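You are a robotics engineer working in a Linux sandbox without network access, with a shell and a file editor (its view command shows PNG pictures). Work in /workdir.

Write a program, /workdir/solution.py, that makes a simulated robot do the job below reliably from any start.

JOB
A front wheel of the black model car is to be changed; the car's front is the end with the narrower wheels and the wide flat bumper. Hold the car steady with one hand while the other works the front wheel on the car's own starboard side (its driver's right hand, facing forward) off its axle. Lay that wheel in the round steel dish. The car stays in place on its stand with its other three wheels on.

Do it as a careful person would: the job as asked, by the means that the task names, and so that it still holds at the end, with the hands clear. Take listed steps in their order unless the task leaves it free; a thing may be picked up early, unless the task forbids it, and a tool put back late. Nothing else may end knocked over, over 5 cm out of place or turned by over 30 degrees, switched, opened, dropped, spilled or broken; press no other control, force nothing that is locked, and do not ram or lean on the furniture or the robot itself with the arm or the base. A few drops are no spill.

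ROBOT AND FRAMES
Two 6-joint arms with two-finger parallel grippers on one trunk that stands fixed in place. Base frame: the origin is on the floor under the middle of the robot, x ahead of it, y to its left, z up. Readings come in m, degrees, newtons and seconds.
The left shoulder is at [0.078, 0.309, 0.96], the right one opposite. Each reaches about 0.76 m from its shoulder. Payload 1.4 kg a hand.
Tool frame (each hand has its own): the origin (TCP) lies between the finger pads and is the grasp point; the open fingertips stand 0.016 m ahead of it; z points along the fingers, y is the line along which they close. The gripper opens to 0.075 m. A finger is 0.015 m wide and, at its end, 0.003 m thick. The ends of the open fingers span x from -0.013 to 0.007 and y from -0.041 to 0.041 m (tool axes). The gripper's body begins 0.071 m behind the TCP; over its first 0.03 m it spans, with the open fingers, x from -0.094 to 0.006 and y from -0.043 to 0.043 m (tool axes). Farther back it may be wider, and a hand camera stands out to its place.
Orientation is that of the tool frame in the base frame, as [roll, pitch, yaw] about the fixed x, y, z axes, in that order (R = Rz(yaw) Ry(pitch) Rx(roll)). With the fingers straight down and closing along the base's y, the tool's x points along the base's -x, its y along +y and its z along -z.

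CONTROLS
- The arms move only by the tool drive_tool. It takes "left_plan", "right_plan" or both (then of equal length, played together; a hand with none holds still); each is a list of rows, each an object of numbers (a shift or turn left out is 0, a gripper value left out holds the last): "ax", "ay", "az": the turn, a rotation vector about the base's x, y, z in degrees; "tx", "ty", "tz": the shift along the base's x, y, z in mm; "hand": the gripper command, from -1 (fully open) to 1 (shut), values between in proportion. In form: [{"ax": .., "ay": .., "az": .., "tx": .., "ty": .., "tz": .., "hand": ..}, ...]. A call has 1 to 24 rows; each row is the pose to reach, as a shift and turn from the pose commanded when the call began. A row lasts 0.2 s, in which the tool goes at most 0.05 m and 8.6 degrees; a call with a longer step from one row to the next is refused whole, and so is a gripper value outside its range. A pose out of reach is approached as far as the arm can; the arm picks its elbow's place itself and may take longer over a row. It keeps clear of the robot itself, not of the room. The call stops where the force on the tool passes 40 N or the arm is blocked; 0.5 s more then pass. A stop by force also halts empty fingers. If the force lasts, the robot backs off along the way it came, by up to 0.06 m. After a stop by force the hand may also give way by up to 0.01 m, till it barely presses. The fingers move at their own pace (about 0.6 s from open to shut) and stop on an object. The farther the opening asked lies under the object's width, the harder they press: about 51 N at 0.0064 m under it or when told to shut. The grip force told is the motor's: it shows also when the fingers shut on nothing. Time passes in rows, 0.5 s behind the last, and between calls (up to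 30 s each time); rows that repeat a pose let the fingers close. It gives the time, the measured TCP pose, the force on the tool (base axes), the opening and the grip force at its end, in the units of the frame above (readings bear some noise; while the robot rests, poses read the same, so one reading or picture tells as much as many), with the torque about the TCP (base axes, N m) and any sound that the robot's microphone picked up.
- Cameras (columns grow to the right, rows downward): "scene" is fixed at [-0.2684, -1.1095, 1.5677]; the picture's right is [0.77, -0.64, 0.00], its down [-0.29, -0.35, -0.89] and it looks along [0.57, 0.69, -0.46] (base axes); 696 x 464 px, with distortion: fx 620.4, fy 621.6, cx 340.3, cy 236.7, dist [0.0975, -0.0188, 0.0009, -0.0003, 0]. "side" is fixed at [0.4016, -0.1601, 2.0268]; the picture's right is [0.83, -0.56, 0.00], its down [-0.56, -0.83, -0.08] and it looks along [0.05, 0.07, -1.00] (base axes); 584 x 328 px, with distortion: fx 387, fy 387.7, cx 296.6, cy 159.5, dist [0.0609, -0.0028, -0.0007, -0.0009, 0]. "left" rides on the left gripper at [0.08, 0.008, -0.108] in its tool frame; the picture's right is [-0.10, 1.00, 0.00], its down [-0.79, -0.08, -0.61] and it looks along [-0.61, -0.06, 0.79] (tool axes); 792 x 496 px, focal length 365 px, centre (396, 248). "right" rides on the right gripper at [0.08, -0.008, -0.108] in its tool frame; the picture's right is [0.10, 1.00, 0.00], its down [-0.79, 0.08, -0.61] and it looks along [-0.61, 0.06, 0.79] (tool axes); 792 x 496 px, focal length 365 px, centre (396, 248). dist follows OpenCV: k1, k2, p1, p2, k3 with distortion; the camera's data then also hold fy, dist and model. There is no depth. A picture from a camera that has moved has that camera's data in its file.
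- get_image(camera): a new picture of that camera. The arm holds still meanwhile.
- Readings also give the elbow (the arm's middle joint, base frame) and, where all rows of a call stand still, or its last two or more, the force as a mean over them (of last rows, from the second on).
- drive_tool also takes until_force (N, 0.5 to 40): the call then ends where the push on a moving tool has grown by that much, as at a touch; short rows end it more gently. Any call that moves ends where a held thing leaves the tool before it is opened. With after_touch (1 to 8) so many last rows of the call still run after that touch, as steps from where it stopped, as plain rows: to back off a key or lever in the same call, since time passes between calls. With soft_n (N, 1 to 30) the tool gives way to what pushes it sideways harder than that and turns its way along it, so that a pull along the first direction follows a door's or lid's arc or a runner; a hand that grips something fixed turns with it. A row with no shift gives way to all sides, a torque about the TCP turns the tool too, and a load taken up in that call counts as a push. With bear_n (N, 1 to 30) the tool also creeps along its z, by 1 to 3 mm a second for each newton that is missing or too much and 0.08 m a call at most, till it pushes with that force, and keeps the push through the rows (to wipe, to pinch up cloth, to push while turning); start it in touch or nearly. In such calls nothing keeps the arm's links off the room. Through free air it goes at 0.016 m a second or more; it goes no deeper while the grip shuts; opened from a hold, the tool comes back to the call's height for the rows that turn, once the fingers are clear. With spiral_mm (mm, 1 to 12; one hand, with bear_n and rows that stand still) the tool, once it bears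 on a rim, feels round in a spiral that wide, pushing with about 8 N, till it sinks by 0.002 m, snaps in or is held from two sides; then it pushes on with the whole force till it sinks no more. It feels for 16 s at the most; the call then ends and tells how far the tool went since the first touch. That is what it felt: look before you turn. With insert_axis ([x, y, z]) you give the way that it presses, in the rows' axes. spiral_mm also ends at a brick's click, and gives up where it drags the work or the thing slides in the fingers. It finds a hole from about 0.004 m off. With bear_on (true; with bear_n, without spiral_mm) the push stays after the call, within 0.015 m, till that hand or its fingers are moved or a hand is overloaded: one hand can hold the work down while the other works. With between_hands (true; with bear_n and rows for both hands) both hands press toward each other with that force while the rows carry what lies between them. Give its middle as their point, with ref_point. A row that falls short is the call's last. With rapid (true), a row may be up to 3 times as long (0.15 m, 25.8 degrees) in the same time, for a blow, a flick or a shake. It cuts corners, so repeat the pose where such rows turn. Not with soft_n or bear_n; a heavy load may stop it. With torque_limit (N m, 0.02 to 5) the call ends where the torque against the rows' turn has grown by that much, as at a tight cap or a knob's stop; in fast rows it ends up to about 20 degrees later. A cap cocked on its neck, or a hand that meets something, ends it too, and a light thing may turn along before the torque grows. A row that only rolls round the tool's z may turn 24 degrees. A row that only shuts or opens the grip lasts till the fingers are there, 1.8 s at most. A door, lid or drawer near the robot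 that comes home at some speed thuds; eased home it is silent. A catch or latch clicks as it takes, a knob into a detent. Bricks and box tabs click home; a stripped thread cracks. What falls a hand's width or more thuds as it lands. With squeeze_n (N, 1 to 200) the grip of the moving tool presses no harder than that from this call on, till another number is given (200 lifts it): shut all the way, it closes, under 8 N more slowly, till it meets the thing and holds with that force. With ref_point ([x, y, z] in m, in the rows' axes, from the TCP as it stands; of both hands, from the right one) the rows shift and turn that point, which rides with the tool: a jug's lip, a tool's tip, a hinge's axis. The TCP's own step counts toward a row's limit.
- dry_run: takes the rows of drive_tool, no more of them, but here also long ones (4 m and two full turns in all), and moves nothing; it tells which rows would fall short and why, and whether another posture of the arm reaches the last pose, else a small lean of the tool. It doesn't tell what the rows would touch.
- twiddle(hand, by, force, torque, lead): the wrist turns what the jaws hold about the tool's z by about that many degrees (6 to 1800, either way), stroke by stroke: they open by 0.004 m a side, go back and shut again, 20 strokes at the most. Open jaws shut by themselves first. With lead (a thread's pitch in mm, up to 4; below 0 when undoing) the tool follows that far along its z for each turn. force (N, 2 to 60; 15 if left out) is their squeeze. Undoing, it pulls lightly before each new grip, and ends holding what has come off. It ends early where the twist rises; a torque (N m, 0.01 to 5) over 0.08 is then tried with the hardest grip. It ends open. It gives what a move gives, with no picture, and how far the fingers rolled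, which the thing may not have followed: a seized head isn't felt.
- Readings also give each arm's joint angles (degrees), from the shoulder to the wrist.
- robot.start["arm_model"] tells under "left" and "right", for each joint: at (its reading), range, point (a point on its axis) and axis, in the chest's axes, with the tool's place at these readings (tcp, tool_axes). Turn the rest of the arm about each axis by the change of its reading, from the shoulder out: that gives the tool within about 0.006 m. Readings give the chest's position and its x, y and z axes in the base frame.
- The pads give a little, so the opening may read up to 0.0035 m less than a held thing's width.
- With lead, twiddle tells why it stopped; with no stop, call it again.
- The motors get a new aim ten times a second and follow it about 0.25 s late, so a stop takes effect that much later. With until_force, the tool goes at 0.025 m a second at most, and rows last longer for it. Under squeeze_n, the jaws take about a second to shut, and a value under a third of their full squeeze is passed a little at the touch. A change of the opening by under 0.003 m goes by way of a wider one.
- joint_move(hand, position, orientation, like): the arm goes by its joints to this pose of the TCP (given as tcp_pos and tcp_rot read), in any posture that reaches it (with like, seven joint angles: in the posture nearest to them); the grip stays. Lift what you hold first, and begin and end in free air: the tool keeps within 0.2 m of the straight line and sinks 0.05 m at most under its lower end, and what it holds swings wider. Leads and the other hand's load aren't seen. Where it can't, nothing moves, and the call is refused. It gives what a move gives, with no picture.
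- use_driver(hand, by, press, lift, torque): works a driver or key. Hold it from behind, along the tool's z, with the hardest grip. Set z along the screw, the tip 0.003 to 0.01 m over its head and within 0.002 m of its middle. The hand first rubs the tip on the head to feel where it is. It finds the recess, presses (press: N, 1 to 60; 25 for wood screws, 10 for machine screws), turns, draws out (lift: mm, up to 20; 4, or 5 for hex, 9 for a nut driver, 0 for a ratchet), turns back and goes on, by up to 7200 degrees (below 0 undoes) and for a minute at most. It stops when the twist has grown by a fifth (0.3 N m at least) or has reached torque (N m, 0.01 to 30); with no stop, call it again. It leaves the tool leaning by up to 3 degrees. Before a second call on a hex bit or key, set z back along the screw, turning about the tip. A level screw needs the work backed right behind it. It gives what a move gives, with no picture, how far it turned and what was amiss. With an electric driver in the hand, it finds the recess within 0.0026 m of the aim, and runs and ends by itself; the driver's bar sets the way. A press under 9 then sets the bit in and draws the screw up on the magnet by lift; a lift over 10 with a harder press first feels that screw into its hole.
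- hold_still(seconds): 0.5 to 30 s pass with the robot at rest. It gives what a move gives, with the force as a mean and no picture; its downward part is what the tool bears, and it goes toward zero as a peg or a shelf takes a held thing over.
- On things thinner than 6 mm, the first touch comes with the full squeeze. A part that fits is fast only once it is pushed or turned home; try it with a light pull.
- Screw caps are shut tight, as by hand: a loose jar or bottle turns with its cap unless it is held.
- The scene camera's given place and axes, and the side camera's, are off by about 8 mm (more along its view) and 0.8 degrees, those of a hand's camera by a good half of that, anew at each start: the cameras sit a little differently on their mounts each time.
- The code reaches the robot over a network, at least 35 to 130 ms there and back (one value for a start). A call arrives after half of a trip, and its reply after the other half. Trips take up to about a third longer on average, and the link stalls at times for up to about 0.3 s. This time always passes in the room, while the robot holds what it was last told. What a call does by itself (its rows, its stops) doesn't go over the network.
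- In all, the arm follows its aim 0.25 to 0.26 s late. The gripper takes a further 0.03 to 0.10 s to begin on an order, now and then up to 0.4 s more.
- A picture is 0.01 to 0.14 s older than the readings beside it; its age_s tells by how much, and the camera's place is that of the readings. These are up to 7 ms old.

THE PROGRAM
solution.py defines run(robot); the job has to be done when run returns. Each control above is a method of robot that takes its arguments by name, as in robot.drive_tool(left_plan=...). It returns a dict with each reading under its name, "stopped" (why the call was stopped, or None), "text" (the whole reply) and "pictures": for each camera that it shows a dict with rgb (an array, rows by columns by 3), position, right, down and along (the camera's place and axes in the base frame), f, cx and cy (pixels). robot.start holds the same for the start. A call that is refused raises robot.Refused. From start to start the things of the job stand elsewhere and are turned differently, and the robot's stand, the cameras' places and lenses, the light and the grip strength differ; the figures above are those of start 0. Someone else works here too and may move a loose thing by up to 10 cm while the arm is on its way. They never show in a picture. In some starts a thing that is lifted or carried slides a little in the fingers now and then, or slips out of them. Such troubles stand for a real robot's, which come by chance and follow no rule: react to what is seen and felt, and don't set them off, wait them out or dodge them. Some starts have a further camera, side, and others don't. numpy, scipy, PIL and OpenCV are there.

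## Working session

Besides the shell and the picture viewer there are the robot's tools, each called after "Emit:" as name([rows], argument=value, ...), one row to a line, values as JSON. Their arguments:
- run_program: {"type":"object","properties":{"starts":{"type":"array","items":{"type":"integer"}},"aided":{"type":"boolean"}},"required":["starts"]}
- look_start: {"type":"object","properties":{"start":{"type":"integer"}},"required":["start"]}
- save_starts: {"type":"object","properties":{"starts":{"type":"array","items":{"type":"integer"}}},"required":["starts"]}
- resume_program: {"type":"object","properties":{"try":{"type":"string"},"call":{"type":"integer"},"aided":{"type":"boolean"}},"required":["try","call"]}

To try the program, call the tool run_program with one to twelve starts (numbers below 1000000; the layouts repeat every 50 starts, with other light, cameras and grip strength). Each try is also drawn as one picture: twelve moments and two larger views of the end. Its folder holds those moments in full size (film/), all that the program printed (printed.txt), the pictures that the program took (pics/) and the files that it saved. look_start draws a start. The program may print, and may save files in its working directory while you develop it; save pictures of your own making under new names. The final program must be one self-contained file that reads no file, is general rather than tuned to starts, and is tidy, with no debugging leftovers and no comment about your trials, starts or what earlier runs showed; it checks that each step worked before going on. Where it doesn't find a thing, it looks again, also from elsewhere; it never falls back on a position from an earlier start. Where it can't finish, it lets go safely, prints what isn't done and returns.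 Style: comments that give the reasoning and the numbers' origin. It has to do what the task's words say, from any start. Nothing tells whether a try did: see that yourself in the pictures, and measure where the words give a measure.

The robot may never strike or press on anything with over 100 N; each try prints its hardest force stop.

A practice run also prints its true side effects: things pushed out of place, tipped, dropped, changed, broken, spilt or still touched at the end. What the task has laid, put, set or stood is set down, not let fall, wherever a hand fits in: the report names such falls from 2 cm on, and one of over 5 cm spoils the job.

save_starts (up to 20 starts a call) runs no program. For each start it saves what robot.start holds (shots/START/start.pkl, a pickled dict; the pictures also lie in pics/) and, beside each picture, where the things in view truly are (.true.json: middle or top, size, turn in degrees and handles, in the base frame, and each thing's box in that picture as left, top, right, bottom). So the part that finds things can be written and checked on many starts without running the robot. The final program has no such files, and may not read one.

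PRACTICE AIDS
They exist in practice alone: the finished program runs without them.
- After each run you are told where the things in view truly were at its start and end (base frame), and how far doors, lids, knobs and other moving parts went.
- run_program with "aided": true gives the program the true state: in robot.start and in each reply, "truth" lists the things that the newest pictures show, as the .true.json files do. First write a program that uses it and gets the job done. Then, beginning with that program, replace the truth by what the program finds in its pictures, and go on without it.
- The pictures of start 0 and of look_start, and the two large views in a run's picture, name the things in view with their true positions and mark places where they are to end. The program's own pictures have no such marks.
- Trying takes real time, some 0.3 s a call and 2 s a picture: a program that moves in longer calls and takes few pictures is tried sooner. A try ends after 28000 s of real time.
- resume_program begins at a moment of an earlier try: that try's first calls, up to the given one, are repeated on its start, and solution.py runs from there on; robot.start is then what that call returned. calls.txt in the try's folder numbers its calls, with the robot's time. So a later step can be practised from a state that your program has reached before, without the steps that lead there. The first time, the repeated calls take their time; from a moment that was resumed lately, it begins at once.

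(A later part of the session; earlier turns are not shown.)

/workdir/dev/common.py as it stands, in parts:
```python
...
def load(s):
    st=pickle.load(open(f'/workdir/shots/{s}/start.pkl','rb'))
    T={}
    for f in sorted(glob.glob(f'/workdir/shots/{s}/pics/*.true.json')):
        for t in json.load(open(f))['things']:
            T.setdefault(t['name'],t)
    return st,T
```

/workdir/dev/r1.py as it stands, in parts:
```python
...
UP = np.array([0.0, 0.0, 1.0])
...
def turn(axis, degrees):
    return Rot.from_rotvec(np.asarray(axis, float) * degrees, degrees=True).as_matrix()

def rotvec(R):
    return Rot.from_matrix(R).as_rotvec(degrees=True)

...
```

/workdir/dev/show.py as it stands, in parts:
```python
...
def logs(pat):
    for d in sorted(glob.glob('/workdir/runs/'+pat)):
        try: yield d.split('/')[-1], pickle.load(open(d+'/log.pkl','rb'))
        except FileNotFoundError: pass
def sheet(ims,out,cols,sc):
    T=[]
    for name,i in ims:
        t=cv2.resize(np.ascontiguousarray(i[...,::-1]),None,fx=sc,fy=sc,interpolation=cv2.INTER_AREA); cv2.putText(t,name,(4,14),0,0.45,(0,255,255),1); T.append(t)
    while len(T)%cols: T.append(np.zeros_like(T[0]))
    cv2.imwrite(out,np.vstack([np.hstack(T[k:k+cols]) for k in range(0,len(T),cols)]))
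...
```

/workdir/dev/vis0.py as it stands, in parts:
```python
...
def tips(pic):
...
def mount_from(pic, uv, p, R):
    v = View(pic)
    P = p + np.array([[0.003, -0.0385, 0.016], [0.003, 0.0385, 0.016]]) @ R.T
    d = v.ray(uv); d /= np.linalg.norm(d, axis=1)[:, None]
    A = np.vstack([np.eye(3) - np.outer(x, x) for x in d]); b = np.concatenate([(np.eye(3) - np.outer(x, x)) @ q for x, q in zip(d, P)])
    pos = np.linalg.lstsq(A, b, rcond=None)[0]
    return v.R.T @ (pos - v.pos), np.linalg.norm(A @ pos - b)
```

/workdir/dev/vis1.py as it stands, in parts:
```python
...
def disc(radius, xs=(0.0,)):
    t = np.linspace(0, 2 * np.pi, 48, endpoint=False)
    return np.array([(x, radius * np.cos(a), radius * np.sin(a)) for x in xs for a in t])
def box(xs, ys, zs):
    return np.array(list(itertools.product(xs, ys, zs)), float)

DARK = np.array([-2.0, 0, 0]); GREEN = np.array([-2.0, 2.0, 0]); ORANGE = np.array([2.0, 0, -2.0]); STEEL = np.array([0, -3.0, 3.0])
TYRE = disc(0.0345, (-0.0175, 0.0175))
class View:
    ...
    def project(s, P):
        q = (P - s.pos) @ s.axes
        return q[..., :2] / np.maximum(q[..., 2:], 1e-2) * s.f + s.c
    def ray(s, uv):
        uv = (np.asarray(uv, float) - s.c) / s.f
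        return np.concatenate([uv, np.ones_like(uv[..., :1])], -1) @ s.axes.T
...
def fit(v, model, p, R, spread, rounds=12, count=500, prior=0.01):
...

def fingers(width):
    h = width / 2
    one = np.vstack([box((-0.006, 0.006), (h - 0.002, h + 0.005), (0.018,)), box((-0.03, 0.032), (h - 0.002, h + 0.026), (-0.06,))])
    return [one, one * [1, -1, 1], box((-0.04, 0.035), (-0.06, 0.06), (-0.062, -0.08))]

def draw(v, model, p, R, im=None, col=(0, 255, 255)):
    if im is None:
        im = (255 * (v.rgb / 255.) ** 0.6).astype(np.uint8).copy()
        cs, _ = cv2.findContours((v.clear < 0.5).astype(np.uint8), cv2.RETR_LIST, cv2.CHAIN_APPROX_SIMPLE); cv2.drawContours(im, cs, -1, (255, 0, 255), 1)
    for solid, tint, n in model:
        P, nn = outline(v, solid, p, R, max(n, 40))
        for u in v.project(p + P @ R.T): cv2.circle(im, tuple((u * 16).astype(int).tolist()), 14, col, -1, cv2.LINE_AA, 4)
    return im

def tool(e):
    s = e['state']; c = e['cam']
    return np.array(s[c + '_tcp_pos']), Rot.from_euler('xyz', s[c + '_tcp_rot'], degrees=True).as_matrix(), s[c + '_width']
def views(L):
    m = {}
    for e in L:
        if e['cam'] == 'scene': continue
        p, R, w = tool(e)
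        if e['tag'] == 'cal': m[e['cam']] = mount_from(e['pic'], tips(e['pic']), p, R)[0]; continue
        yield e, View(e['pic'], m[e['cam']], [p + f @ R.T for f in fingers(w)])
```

View /workdir/pics/m1.png

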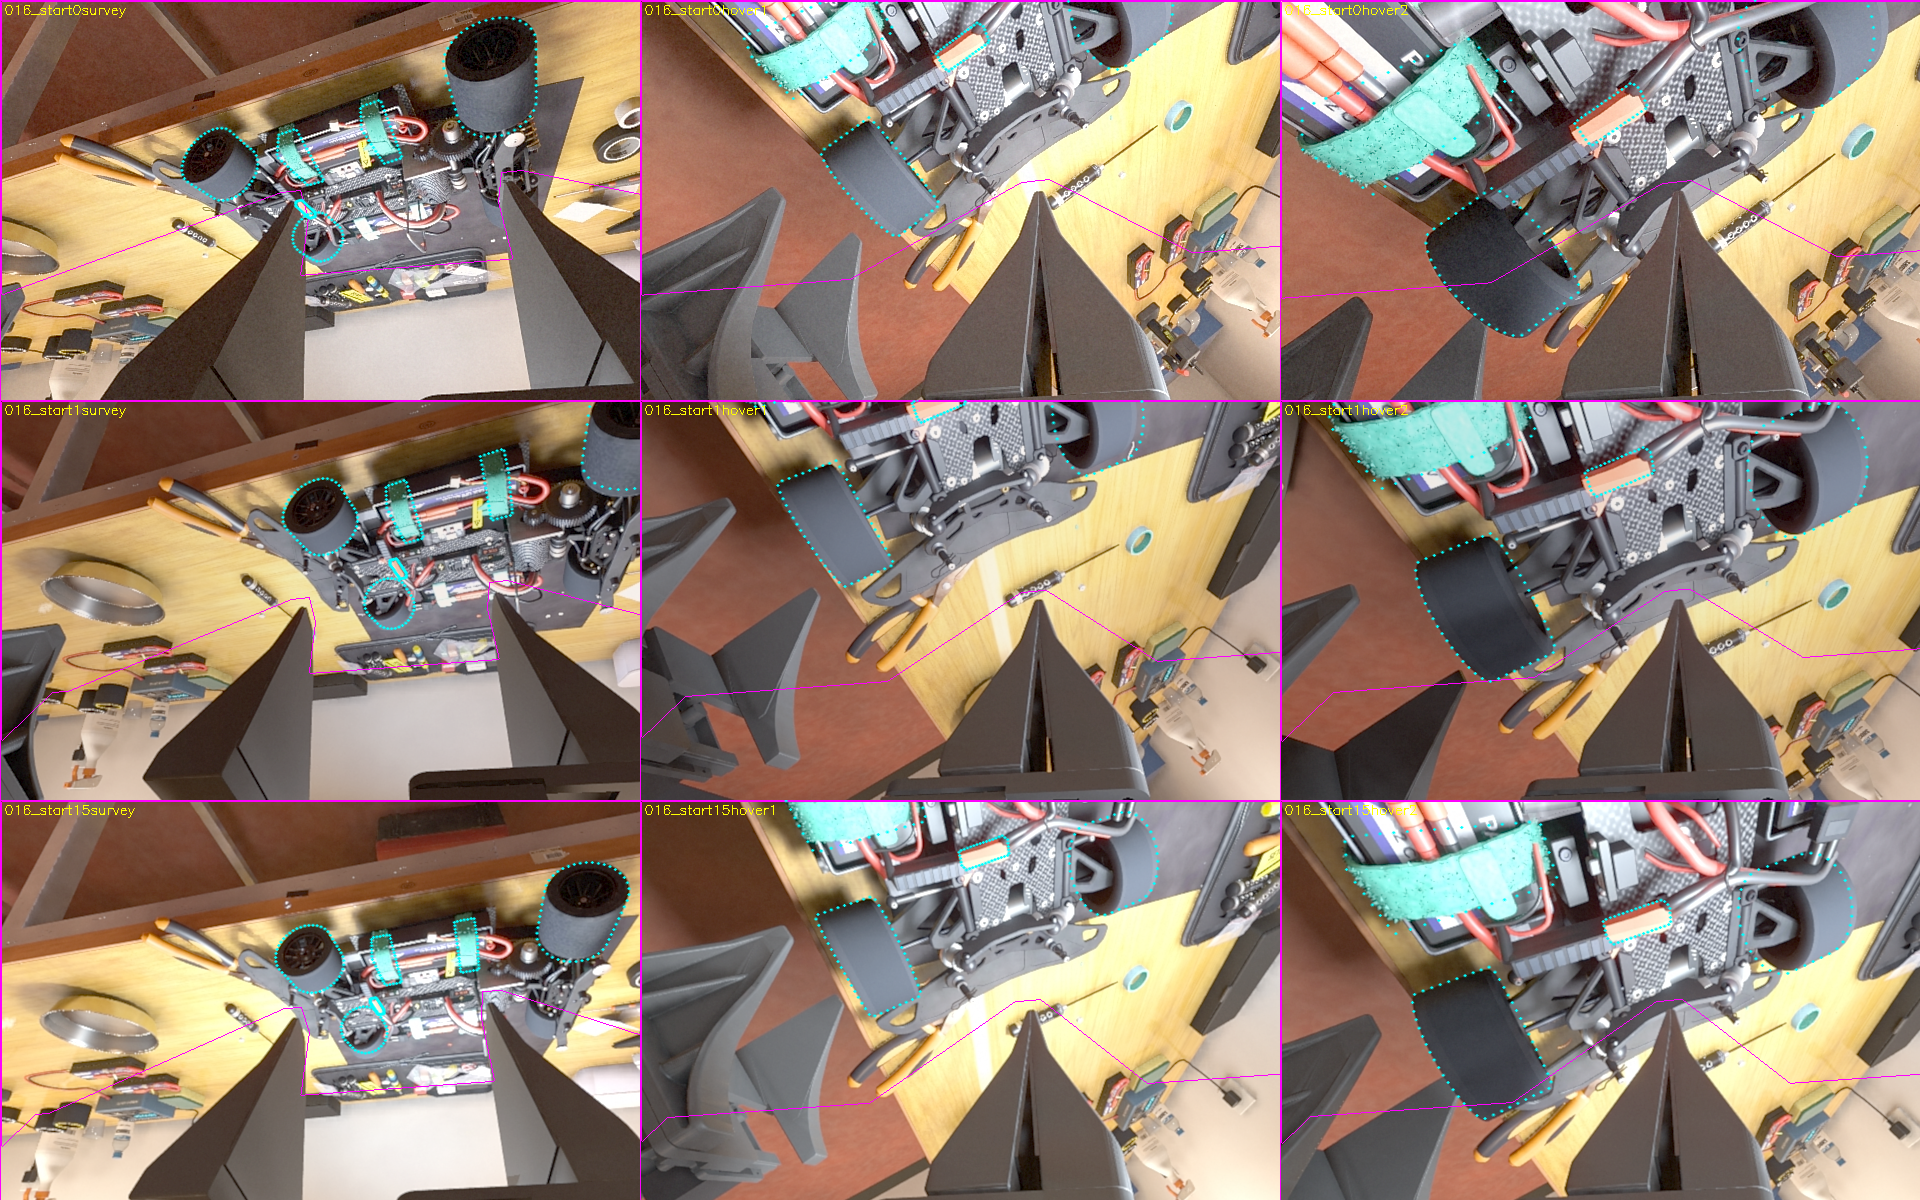

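```bash
cd /workdir && python - <<'E'
import sys; sys.path.insert(0,'dev')
from vis1 import *; from show import *
np.set_printoptions(precision=3,suppress=True,linewidth=200)
n,L=next(logs('016_start0'))
for e,v in views(L):
    if e['cam']=='left' and e['tag']=='survey':
        p,R,w=tool(e)
        o=R.T@(v.pos-p)
        for uv in [(297,200),(230,272),(98,405),(304,455),(304,300),(767,408),(700,335),(415,400),(530,388),(630,384),(507,180)]:
            d=R.T@v.ray(uv); print(uv,[ (o+d*(x-o[0])/d[0]) for x in (0.003,0.015,0.025,-0.025)])
E
```

```text
(297, 200) [array([ 0.003, -0.037,  0.017]), array([ 0.015, -0.029, -0.005]), array([ 0.025, -0.023, -0.023]), array([-0.025, -0.056,  0.068])]
(230, 272) [array([ 0.003, -0.048, -0.021]), array([ 0.015, -0.038, -0.036]), array([ 0.025, -0.03 , -0.048]), array([-0.025, -0.072,  0.013])]
(98, 405) [array([ 0.003, -0.061, -0.06 ]), array([ 0.015, -0.049, -0.067]), array([ 0.025, -0.038, -0.073]), array([-0.025, -0.09 , -0.043])]
(304, 455) [array([ 0.003, -0.017, -0.071]), array([ 0.015, -0.013, -0.076]), array([ 0.025, -0.009, -0.08 ]), array([-0.025, -0.027, -0.059])]
(304, 300) [array([ 0.003, -0.024, -0.034]), array([ 0.015, -0.019, -0.047]), array([ 0.025, -0.014, -0.057]), array([-0.025, -0.037, -0.006])]
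(767, 408) [array([ 0.003,  0.06 , -0.067]), array([ 0.015,  0.049, -0.073]), array([ 0.025,  0.041, -0.078]), array([-0.025,  0.084, -0.053])]
(700, 335) [array([ 0.003,  0.059, -0.052]), array([ 0.015,  0.048, -0.061]), array([ 0.025,  0.04 , -0.068]), array([-0.025,  0.083, -0.031])]
(415, 400) [array([ 0.003,  0.002, -0.062]), array([ 0.015,  0.003, -0.069]), array([ 0.025,  0.003, -0.075]), array([-0.025,  0.001, -0.046])]
(530, 388) [array([ 0.003,  0.023, -0.061]), array([ 0.015,  0.02 , -0.068]), array([ 0.025,  0.017, -0.074]), array([-0.025,  0.031, -0.045])]
(630, 384) [array([ 0.003,  0.041, -0.061]), array([ 0.015,  0.034, -0.068]), array([ 0.025,  0.028, -0.074]), array([-0.025,  0.057, -0.045])]
(507, 180) [array([0.003, 0.038, 0.018]), array([ 0.015,  0.031, -0.004]), array([ 0.025,  0.026, -0.023]), array([-0.025,  0.052,  0.069])]
```

```bash
cd /workdir && python - <<'E'
import re
s=open('dev/vis1.py').read()
a=s.index('def fingers'); b=s.index('def draw')
s=s[:a]+'''def fingers(width):
    one = np.array([(0.004, -0.001, 0.018), (0.004, 0.003, 0.018), (0.004, 0.025, -0.06), (-0.09, -0.001, -0.06)]) + [0, width / 2, 0]
    return [one, one * [1, -1, 1], box((-0.09, 0.004), (-0.06, 0.06), (-0.061, -0.09))]

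'''+s[b:]
open('dev/vis1.py','w').write(s)
E
cat > dev/t_wheel.py <<'E'
import sys,time; sys.path.insert(0,'/workdir/dev')
from vis1 import *; from show import *
np.set_printoptions(precision=2,suppress=True,linewidth=200)
RIM=float(sys.argv[1]) if len(sys.argv)>1 else 0.0235
WHEEL=[(TYRE,DARK,90),(disc(RIM,(-0.016,)),-DARK,60)]
RC=turn(UP,3.6); ims=[]; rng=np.random.default_rng(1); S=[]
for n,L in list(logs('016*'))+list(logs('012*'))+list(logs('011*')):
    for e,v in views(L):
        if e['cam']=='right' and e['tag'].startswith('wheel'):
            w=np.array(e['truth']['model car']['centre'])+[-.106,-.116,-.04]
            r=[fit(v,WHEEL,w+rng.uniform(-1,1,3)*0.008,RC,[.012,.012,.012,0,2,2]) for k in range(3)]
            p,R,sc,parts=max(r,key=lambda x:x[2]); S.append(parts)
            tp,tR,_=tool(e)
            if len(sys.argv)<2: print(n,e['tag'],((p-w)*1000).round(),'sd',(np.std([x[0] for x in r],0)*1000).round(1),rotvec(R@RC.T).round(1),round(sc,2),parts,'tool',(tR.T@(p-tp)*1000).round())
            u=v.project(p).astype(int); im=np.pad(draw(v,WHEEL,p,R),((200,200),(200,200),(0,0)))
            ims.append((n+e['tag'],im[u[1]+80:u[1]+360,u[0]+60:u[0]+340]))
print(np.mean(S,0))
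sheet(ims[:35],'/workdir/pics/m1.png',7,1)
E
python dev/t_wheel.py; cp pics/m1.png pics/m2.png; for r in 0.021 0.022 0.023; do python dev/t_wheel.py $r; done
```

```text
016_start0 wheel0 [4. 3. 8.] sd [0. 0. 0.] [ 0.  -1.1  0.3] 0.67 [0.79 0.49] tool [-20.   2.  81.]
016_start0 wheel1 [5. 1. 8.] sd [0.1 0.  0. ] [ 0.  -0.9 -0.3] 0.7 [0.82 0.51] tool [-15.   2.  67.]
016_start0 wheel [ 6. -1.  8.] sd [0.2 0.  0.1] [ 0.  -0.8 -0.7] 0.57 [0.68 0.39] tool [-8. -2. 42.]
016_start0 wheel [ 5. -0.  8.] sd [0. 0. 0.] [ 0.  -0.2 -0.5] 0.58 [0.7  0.39] tool [-10.   1.  26.]
016_start0 wheel [ 5. -1.  8.] sd [0.1 0.  0.1] [-0.   1.2  0.6] 0.48 [0.54 0.4 ] tool [-3. -1.  6.]
016_start1 wheel0 [ 3.  2. 13.] sd [0.2 0.  0.1] [ 0.  -1.6 -0.5] 0.73 [0.82 0.61] tool [-17.  -1.  76.]
016_start1 wheel1 [ 2.  3. 13.] sd [0.1 0.  0. ] [ 0.  -1.  -0.9] 0.75 [0.86 0.58] tool [-11.   1.  61.]
016_start1 wheel [ 4.  2. 12.] sd [0. 0. 0.] [ 0.  -0.8 -1.6] 0.65 [0.7  0.58] tool [-11.   0.  48.]
016_start1 wheel [ 4.  2. 14.] sd [0. 0. 0.] [ 0.  -0.8 -1.1] 0.55 [0.63 0.43] tool [-11.   3.  30.]
016_start1 wheel [ 1.  2. 14.] sd [0.1 0.  0. ] [ 0.   0.5 -0.4] 0.54 [0.59 0.46] tool [-3.  1.  8.]
016_start15 wheel0 [ 16. -11. -23.] sd [0.1 0.  0. ] [-0.  -0.8 -0.8] 0.75 [0.79 0.69] tool [ 14. -25.  91.]
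016_start15 wheel1 [ 16.  -9. -22.] sd [0.1 0.  0.1] [-0.   0.5 -0.4] 0.59 [0.72 0.4 ] tool [-9.  1. 59.]
016_start15 wheel [ 17.  -8. -22.] sd [4.7 0.3 1.3] [-0.   1.2 -1. ] 0.5 [0.61 0.34] tool [-9.  1. 43.]
016_start15 wheel [10. 16. 16.] sd [10.   6.9 10.3] [-0.  -0.8 -0.5] 0.2 [0.2 0.2] tool [-29.  30.   8.]
016_start15 wheel [-7.  2.  2.] sd [5.9 0.6 0.4] [ 0.  -0.2 -1.8] 0.18 [0.21 0.15] tool [-14.  23. -23.]
016_start17 wheel0 [ 6. -4. -7.] sd [0.1 0.  0. ] [ 0.  -1.1 -0.1] 0.68 [0.78 0.53] tool [-5. -8. 82.]
016_start17 wheel1 [ 5. -4. -6.] sd [0.1 0.  0. ] [ 0.  -1.   0.2] 0.68 [0.87 0.4 ] tool [-16.   3.  63.]
016_start17 wheel [ 5. -4. -6.] sd [0. 0. 0.] [-0.  -0.2  0.3] 0.55 [0.63 0.44] tool [-8. -0. 43.]
016_start17 wheel [ 20. -10.  -5.] sd [0. 0. 0.] [ 0.   0.7 -1.2] 0.41 [0.34 0.53] tool [-12.  -4.  36.]
016_start17 wheel [-4. -5. 11.] sd [2.5 0.2 0.9] [-0.  -0.2 -1.5] 0.21 [0.29 0.09] tool [-19.  19.   6.]
016_start41 wheel0 [ 9. -2. -2.] sd [0.1 0.  0. ] [-0.  -0.3  0.8] 0.73 [0.78 0.65] tool [-11.   0.  83.]
016_start41 wheel1 [10. -1. -1.] sd [0.1 0.  0. ] [ 0.  -0.4 -0.1] 0.72 [0.81 0.59] tool [-11.   2.  63.]
016_start41 wheel [10. -2. -1.] sd [0. 0. 0.] [ 0.  -0.5 -0.2] 0.46 [0.55 0.34] tool [-10.   2.  44.]
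016_start41 wheel [ 8. -1. -0.] sd [0.1 0.  0.1] [ 0.   1.  -0.3] 0.5 [0.5 0.5] tool [-6. -1.  8.]
016_start41 wheel [ 8. -2.  0.] sd [0.1 0.  0. ] [-0.   1.8  0.3] 0.48 [0.51 0.43] tool [-6.  1.  5.]
016_start47 wheel0 [ 5. -3.  9.] sd [0.2 0.  0.1] [ 0.  -1.3 -1.5] 0.68 [0.82 0.45] tool [-18.  -3.  79.]
016_start47 wheel1 [ 4. -1. 10.] sd [0.1 0.  0. ] [ 0.  -1.3 -1.2] 0.67 [0.84 0.41] tool [-17.   4.  66.]
016_start47 wheel [ 9.  0. 11.] sd [2.2 0.3 0.3] [ 0.  -0.5 -1.5] 0.5 [0.51 0.48] tool [-12.   2.  47.]
016_start47 wheel [2. 0. 9.] sd [0. 0. 0.] [-0.   0.3 -0.9] 0.53 [0.62 0.4 ] tool [-6.  1. 10.]
016_start47 wheel [2. 1. 9.] sd [0. 0. 0.] [-0.   0.5 -0.8] 0.49 [0.54 0.41] tool [-3. -1.  7.]
016_start6 wheel0 [7. 1. 4.] sd [0.1 0.1 0. ] [-0.  -0.9  0. ] 0.71 [0.79 0.58] tool [-16.   1.  83.]
016_start6 wheel1 [7. 0. 4.] sd [0.1 0.  0. ] [ 0.  -0.7 -0.2] 0.7 [0.81 0.54] tool [-14.   1.  64.]
016_start6 wheel [ 7. -0.  4.] sd [0. 0. 0.] [ 0.  -0.4 -0.3] 0.61 [0.69 0.49] tool [-9. -0. 43.]
016_start6 wheel [6. 0. 4.] sd [0. 0. 0.] [-0.  -1.  -0.1] 0.6 [0.74 0.39] tool [-5.  0. 22.]
016_start6 wheel [ 6. -1.  5.] sd [0.1 0.  0. ] [0.  0.8 1.7] 0.51 [0.56 0.43] tool [-4. -1.  8.]
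016_start7 wheel0 [-11.   5.  31.] sd [ 8.8  6.7 23.1] [ 0.  -3.2 -0.8] 0.69 [0.9  0.38] tool [-40.  13.  61.]
016_start7 wheel1 [-9.  8. 31.] sd [ 2.   6.6 25.4] [ 0.  -2.4 -0.6] 0.72 [0.9  0.45] tool [-8.  4. 49.]
016_start7 wheel [-11.   7.  30.] sd [0.1 0.  0. ] [-0.  -0.5 -0.2] 0.6 [0.65 0.51] tool [-6. -2. 25.]
016_start7 wheel [-12.   6.  29.] sd [0.1 0.  0.1] [ 0.  -1.9  1.5] 0.57 [0.64 0.47] tool [-6. -2. 13.]
016_start7 wheel [-11.   6.  29.] sd [17.   4.6 25.6] [-0.  -1.1  0.8] 0.59 [0.65 0.5 ] tool [-8.  1.  7.]
012_start13 wheel0 [-2.  1. 23.] sd [0.1 0.  0. ] [ 0.  -2.6 -1.5] 0.78 [0.84 0.69] tool [-38.   7.  68.]
012_start13 wheel1 [-2.  3. 23.] sd [0. 0. 0.] [ 0.  -0.  -2.2] 0.73 [0.79 0.63] tool [-19.   3.  61.]
012_start13 wheel [-3.  4. 22.] sd [0. 0. 0.] [ 0.  -0.6 -1.1] 0.69 [0.72 0.63] tool [-9.  1. 39.]
012_start13 wheel [-3.  4. 21.] sd [0. 0. 0.] [-0.  -1.3 -1.5] 0.62 [0.67 0.55] tool [-6.  0. 23.]
012_start13 wheel [-3.  5. 21.] sd [0. 0. 0.] [ 0.  -1.6 -1.1] 0.51 [0.5  0.53] tool [-3.  1.  7.]
012_start2 wheel0 [ 7. -1.  4.] sd [0. 0. 0.] [-0.  -1.2 -0.6] 0.72 [0.77 0.64] tool [-27.  -2.  80.]
012_start2 wheel1 [ 7. -1.  4.] sd [0. 0. 0.] [-0.  -0.5  0.3] 0.74 [0.86 0.56] tool [-20.   2.  60.]
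012_start2 wheel [ 6. -1.  4.] sd [0.1 0.  0. ] [-0.  -1.1  0.1] 0.63 [0.74 0.47] tool [-11.   0.  41.]
012_start2 wheel [ 6. -2.  4.] sd [0.1 0.  0. ] [0.  0.1 0.1] 0.59 [0.68 0.45] tool [-7. -1. 22.]
012_start2 wheel [ 5. -1.  4.] sd [0.1 0.  0. ] [-0.  -2.1 -1.3] 0.48 [0.56 0.35] tool [-2.  1.  6.]
012_start41 wheel0 [ 9. -2. -2.] sd [0.1 0.  0. ] [ 0.  -1.4 -0.6] 0.75 [0.77 0.73] tool [-20.  -1.  83.]
012_start41 wheel1 [10. -2. -2.] sd [0.1 0.  0.1] [ 0.  -0.1  0.4] 0.74 [0.84 0.59] tool [-16.   1.  58.]
012_start41 wheel [ 9. -1. -2.] sd [0.1 0.  0. ] [-0.  -0.4  0.4] 0.69 [0.74 0.61] tool [-11.   1.  41.]
012_start41 wheel [ 8. -1. -2.] sd [0. 0. 0.] [-0.  -2.   0.3] 0.65 [0.72 0.55] tool [-9. -0. 22.]
012_start41 wheel [ 9. -1. -1.] sd [0.1 0.  0. ] [ 0.  -1.7 -0.8] 0.51 [0.54 0.45] tool [-2. -1.  6.]
011_start25 wheel [-2.  3. 20.] sd [0.1 0.  0. ] [-0.  -2.2 -1.1] 0.75 [0.83 0.64] tool [-45.  10.  77.]
011_start25 wheel [-1.  4. 19.] sd [0. 0. 0.] [0.  0.3 0.1] 0.7 [0.71 0.69] tool [-19.   2.  50.]
011_start25 wheel [-2.  5. 18.] sd [0. 0. 0.] [0.  0.7 0.6] 0.7 [0.72 0.67] tool [-8.  1. 26.]
011_start25 wheel [-1.  5. 17.] sd [0.1 0.  0. ] [ 0.  -0.1 -0.1] 0.54 [0.45 0.67] tool [-2. -1.  8.]
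011_start41 wheel [10. -2. -3.] sd [0. 0. 0.] [-0.   1.2  0.1] 0.78 [0.8  0.75] tool [-29.  -4.  93.]
011_start41 wheel [ 6. -1. -2.] sd [0.5 0.1 0.2] [ 0.   0.4 -0.2] 0.65 [0.67 0.61] tool [-15.   2.  42.]
011_start41 wheel [ 7. -2. -1.] sd [0. 0. 0.] [-0.  -0.  -1.4] 0.57 [0.63 0.49] tool [-10.  -2.  24.]
011_start41 wheel [ 7. -2. -1.] sd [0. 0. 0.] [ 0.  -1.2 -0.2] 0.51 [0.57 0.43] tool [-3.  1.  6.]
[0.68 0.5 ]
[0.63 0.43]
[0.67 0.5 ]
[0.68 0.51]
```

View /workdir/pics/m2.png

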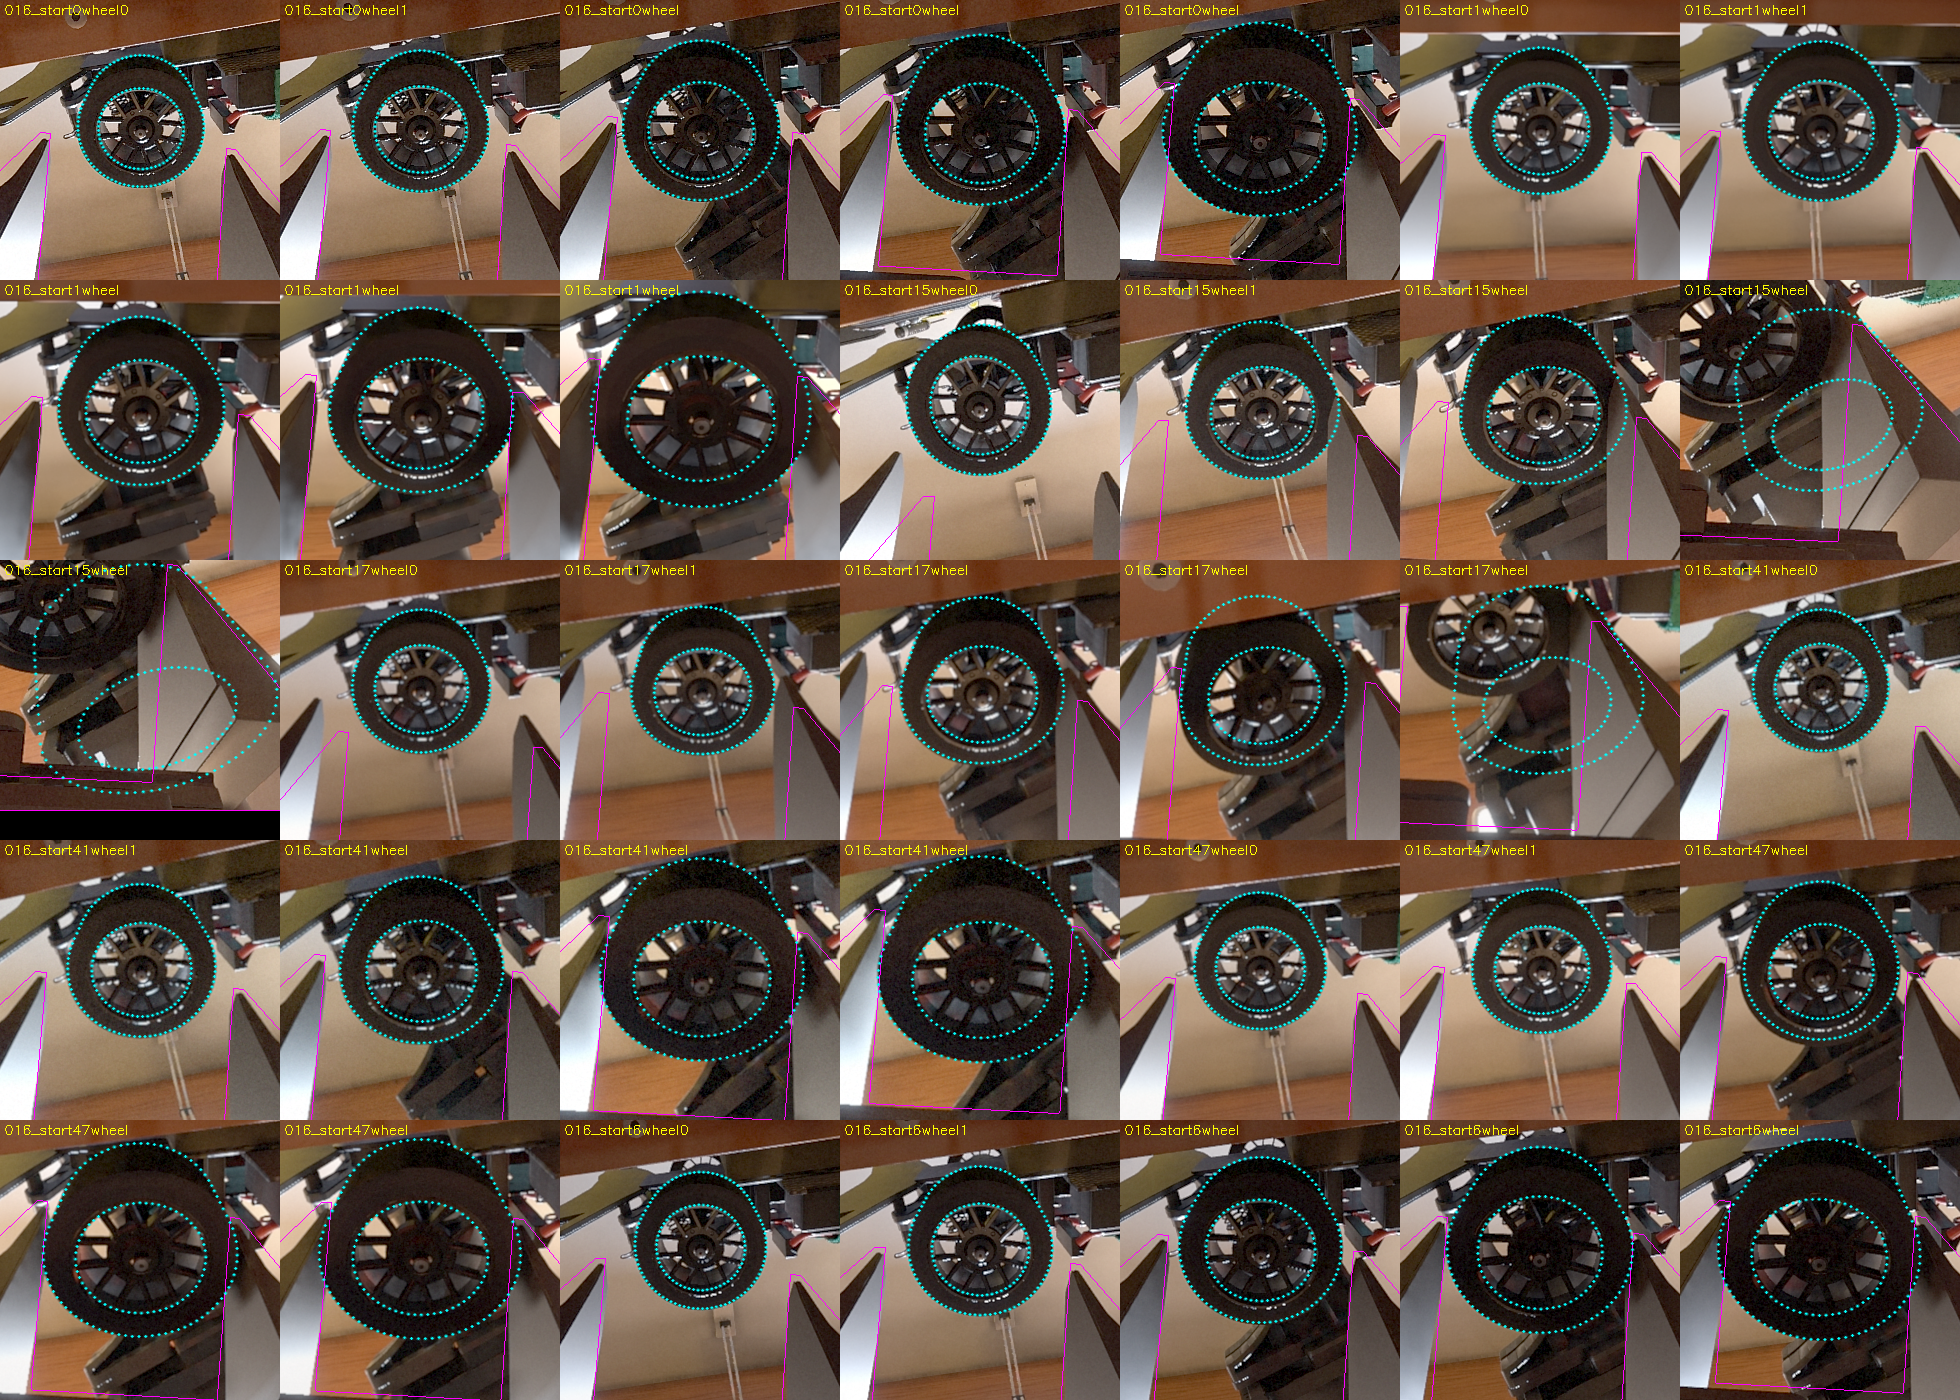

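```bash
cd /workdir && python - <<'E'
import sys; sys.path.insert(0,'dev')
from vis1 import *; from show import *; from common import load
np.set_printoptions(precision=1,suppress=True,linewidth=220)
for n,L in logs('016*'):
    s=int(n.split('start')[1]); st,_=load(s); ref={}
    for c in ('left','right'):
        p,R,w=tool(dict(state=st,cam=c)); v=View(st['pictures'][c]); ref[c]=R.T@(v.pos-p),R.T@v.axes
    out=[]
    for e in L:
        if e['cam']=='scene': continue
        p,R,w=tool(e); v=View(e['pic']); a,A=ref[e['cam']]
        R2=v.axes@A.T; p2=v.pos-R2@a
        out.append('%s%s %.0f/%.1f'%(e['cam'][0],e['tag'][:6],np.linalg.norm(p2-p)*1000,np.linalg.norm(rotvec(R2@R.T))))
        if e['tag']=='cal': out.append(str(mount_from(e['pic'],tips(e['pic']),p2,R2)[0]*1000))
    print(n,ref['right'][0]*1000,' | '.join(out[:16]))
E
sed -n 1,30p runs/016_start15/calls.txt | cut -c1-150
```

```text
016_start0 [  79.5   -9.3 -108.1] lcal 1/0.1 | [-1.1  5.  17.4] | rcal 0/0.1 | [ 3.5  0.2 -4.9] | lsurvey 1/0.1 | rsurvey 0/0.1 | rwheel0 0/0.1 | rwheel1 0/0.0 | lhover1 1/0.1 | lhover2 1/0.2 | lpresse 1/0.2 | rwheel 0/0.1 | rwheel 0/0.1 | rwheel 0/0.1 | rgrippe 1/0.1 | rpulled 0/0.0
016_start1 [  79.3   -7.1 -107.8] lcal 1/0.1 | [-1.4  4.1  2.6] | rcal 1/0.1 | [ 0.7 -1.  10.7] | lsurvey 1/0.1 | rsurvey 1/0.1 | rwheel0 1/0.1 | rwheel1 1/0.1 | lhover1 2/0.2 | lhover2 0/0.1 | lpresse 1/0.1 | rwheel 1/0.1 | rwheel 1/0.1 | rwheel 1/0.1 | rgrippe 1/0.1 | rpulled 1/0.1
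016_start15 [  79.    -8.9 -107.9] lcal 1/0.1 | [ 2.1 -0.3  3.9] | rcal 1/0.1 | [ -4.6 -15.2   5.3] | lsurvey 1/0.1 | rsurvey 0/0.1 | rwheel0 1/0.1 | rwheel1 1/0.1 | lhover1 2/0.1 | lhover2 1/0.1 | lpresse 1/0.0 | rwheel 1/0.1 | rwheel 1/0.1 | rwheel 1/0.0 | rgrippe 0/0.1 | rpulled 1/0.1
016_start17 [  80.9   -7.8 -108.1] lcal 0/0.0 | [ 4.5  1.8 17.2] | rcal 1/0.0 | [ -6.2 -14.    3.6] | lsurvey 1/0.1 | rsurvey 1/0.1 | rwheel0 1/0.2 | rwheel1 1/0.1 | lhover1 0/0.2 | lhover2 0/0.3 | lpresse 0/0.2 | rwheel 1/0.1 | rwheel 1/0.1 | rwheel 1/0.1 | rgrippe 2/0.1
016_start41 [  78.4   -8.8 -108. ] lcal 1/0.1 | [-2.1  1.7 13.9] | rcal 1/0.1 | [ 0.1 -1.7  4.3] | lsurvey 1/0.1 | rsurvey 1/0.1 | rwheel0 2/0.2 | rwheel1 2/0.1 | lhover1 2/0.2 | lhover2 1/0.2 | lpresse 1/0.1 | rwheel 1/0.1 | rwheel 2/0.1 | rwheel 2/0.1 | rgrippe 1/0.2 | rpulled 1/0.1
016_start47 [  81.    -7.2 -107.8] lcal 1/0.1 | [ 6.7  6.7 -1. ] | rcal 1/0.1 | [ 2.3 -2.3  0.8] | lsurvey 1/0.1 | rsurvey 1/0.1 | rwheel0 2/0.2 | rwheel1 2/0.1 | lhover1 1/0.2 | lhover2 1/0.2 | lpresse 1/0.1 | rwheel 2/0.2 | rwheel 2/0.2 | rwheel 2/0.1 | rgrippe 2/0.2 | rpulled 2/0.1
016_start6 [  78.9   -9.  -108.1] lcal 1/0.1 | [ 4.3 -1.6  6.6] | rcal 1/0.1 | [4.5 1.3 2.6] | lsurvey 1/0.1 | rsurvey 1/0.1 | rwheel0 1/0.2 | rwheel1 1/0.1 | lhover1 1/0.2 | lhover2 2/0.1 | lpresse 1/0.1 | rwheel 1/0.1 | rwheel 1/0.1 | rwheel 1/0.1 | rgrippe 1/0.0 | rpulled 1/0.1
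016_start7 [  79.8   -8.7 -107.1] lcal 1/0.1 | [-1.8 -2.7  5. ] | rcal 0/0.1 | [ 2.8 -2.4 -6.2] | lsurvey 1/0.1 | rsurvey 0/0.1 | rwheel0 1/0.1 | rwheel1 1/0.1 | lhover1 1/0.1 | lhover2 1/0.1 | lpresse 1/0.1 | rwheel 1/0.2 | rwheel 1/0.1 | rwheel 1/0.2 | rgrippe 1/0.2 | rpulled 1/0.1
1 3.1 s drive_tool
2 5.9 s drive_tool
3 5.9 s get_image
4 6.0 s get_image
5 7.8 s drive_tool
6 7.8 s get_image
7 10.4 s drive_tool
8 10.4 s get_image
9 14.3 s drive_tool
10 15.8 s drive_tool
11 15.8 s get_image
12 17.4 s drive_tool
13 18.1 s drive_tool
14 18.2 s get_image
15 21.9 s drive_tool
16 22.0 s get_image
17 23.3 s drive_tool
18 23.3 s get_image
19 24.8 s drive_tool
20 26.2 s drive_tool
21 27.8 s drive_tool
22 27.8 s get_image
23 28.8 s drive_tool
24 29.6 s drive_tool
25 29.6 s get_image
26 30.8 s drive_tool
27 31.6 s drive_tool
28 32.3 s drive_tool
29 33.1 s drive_tool
30 33.9 s drive_tool
```

```bash
cd /workdir && python - <<'E'
import sys; sys.path.insert(0,'dev')
from vis1 import *; from show import *; from common import load
ims=[]
for n,L in logs('016*'):
    for e in L:
        if e['tag']=='cal':
            im=np.array(e['pic']['rgb'])
            for u in tips(e['pic']): cv2.circle(im,tuple(u.astype(int).tolist()),5,(0,255,255),1)
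            ims.append((n+e['cam'],im[60:460,80:720]))
sheet(ims,'pics/m1.png',4,0.75)
E
```

```text
(no output)
```

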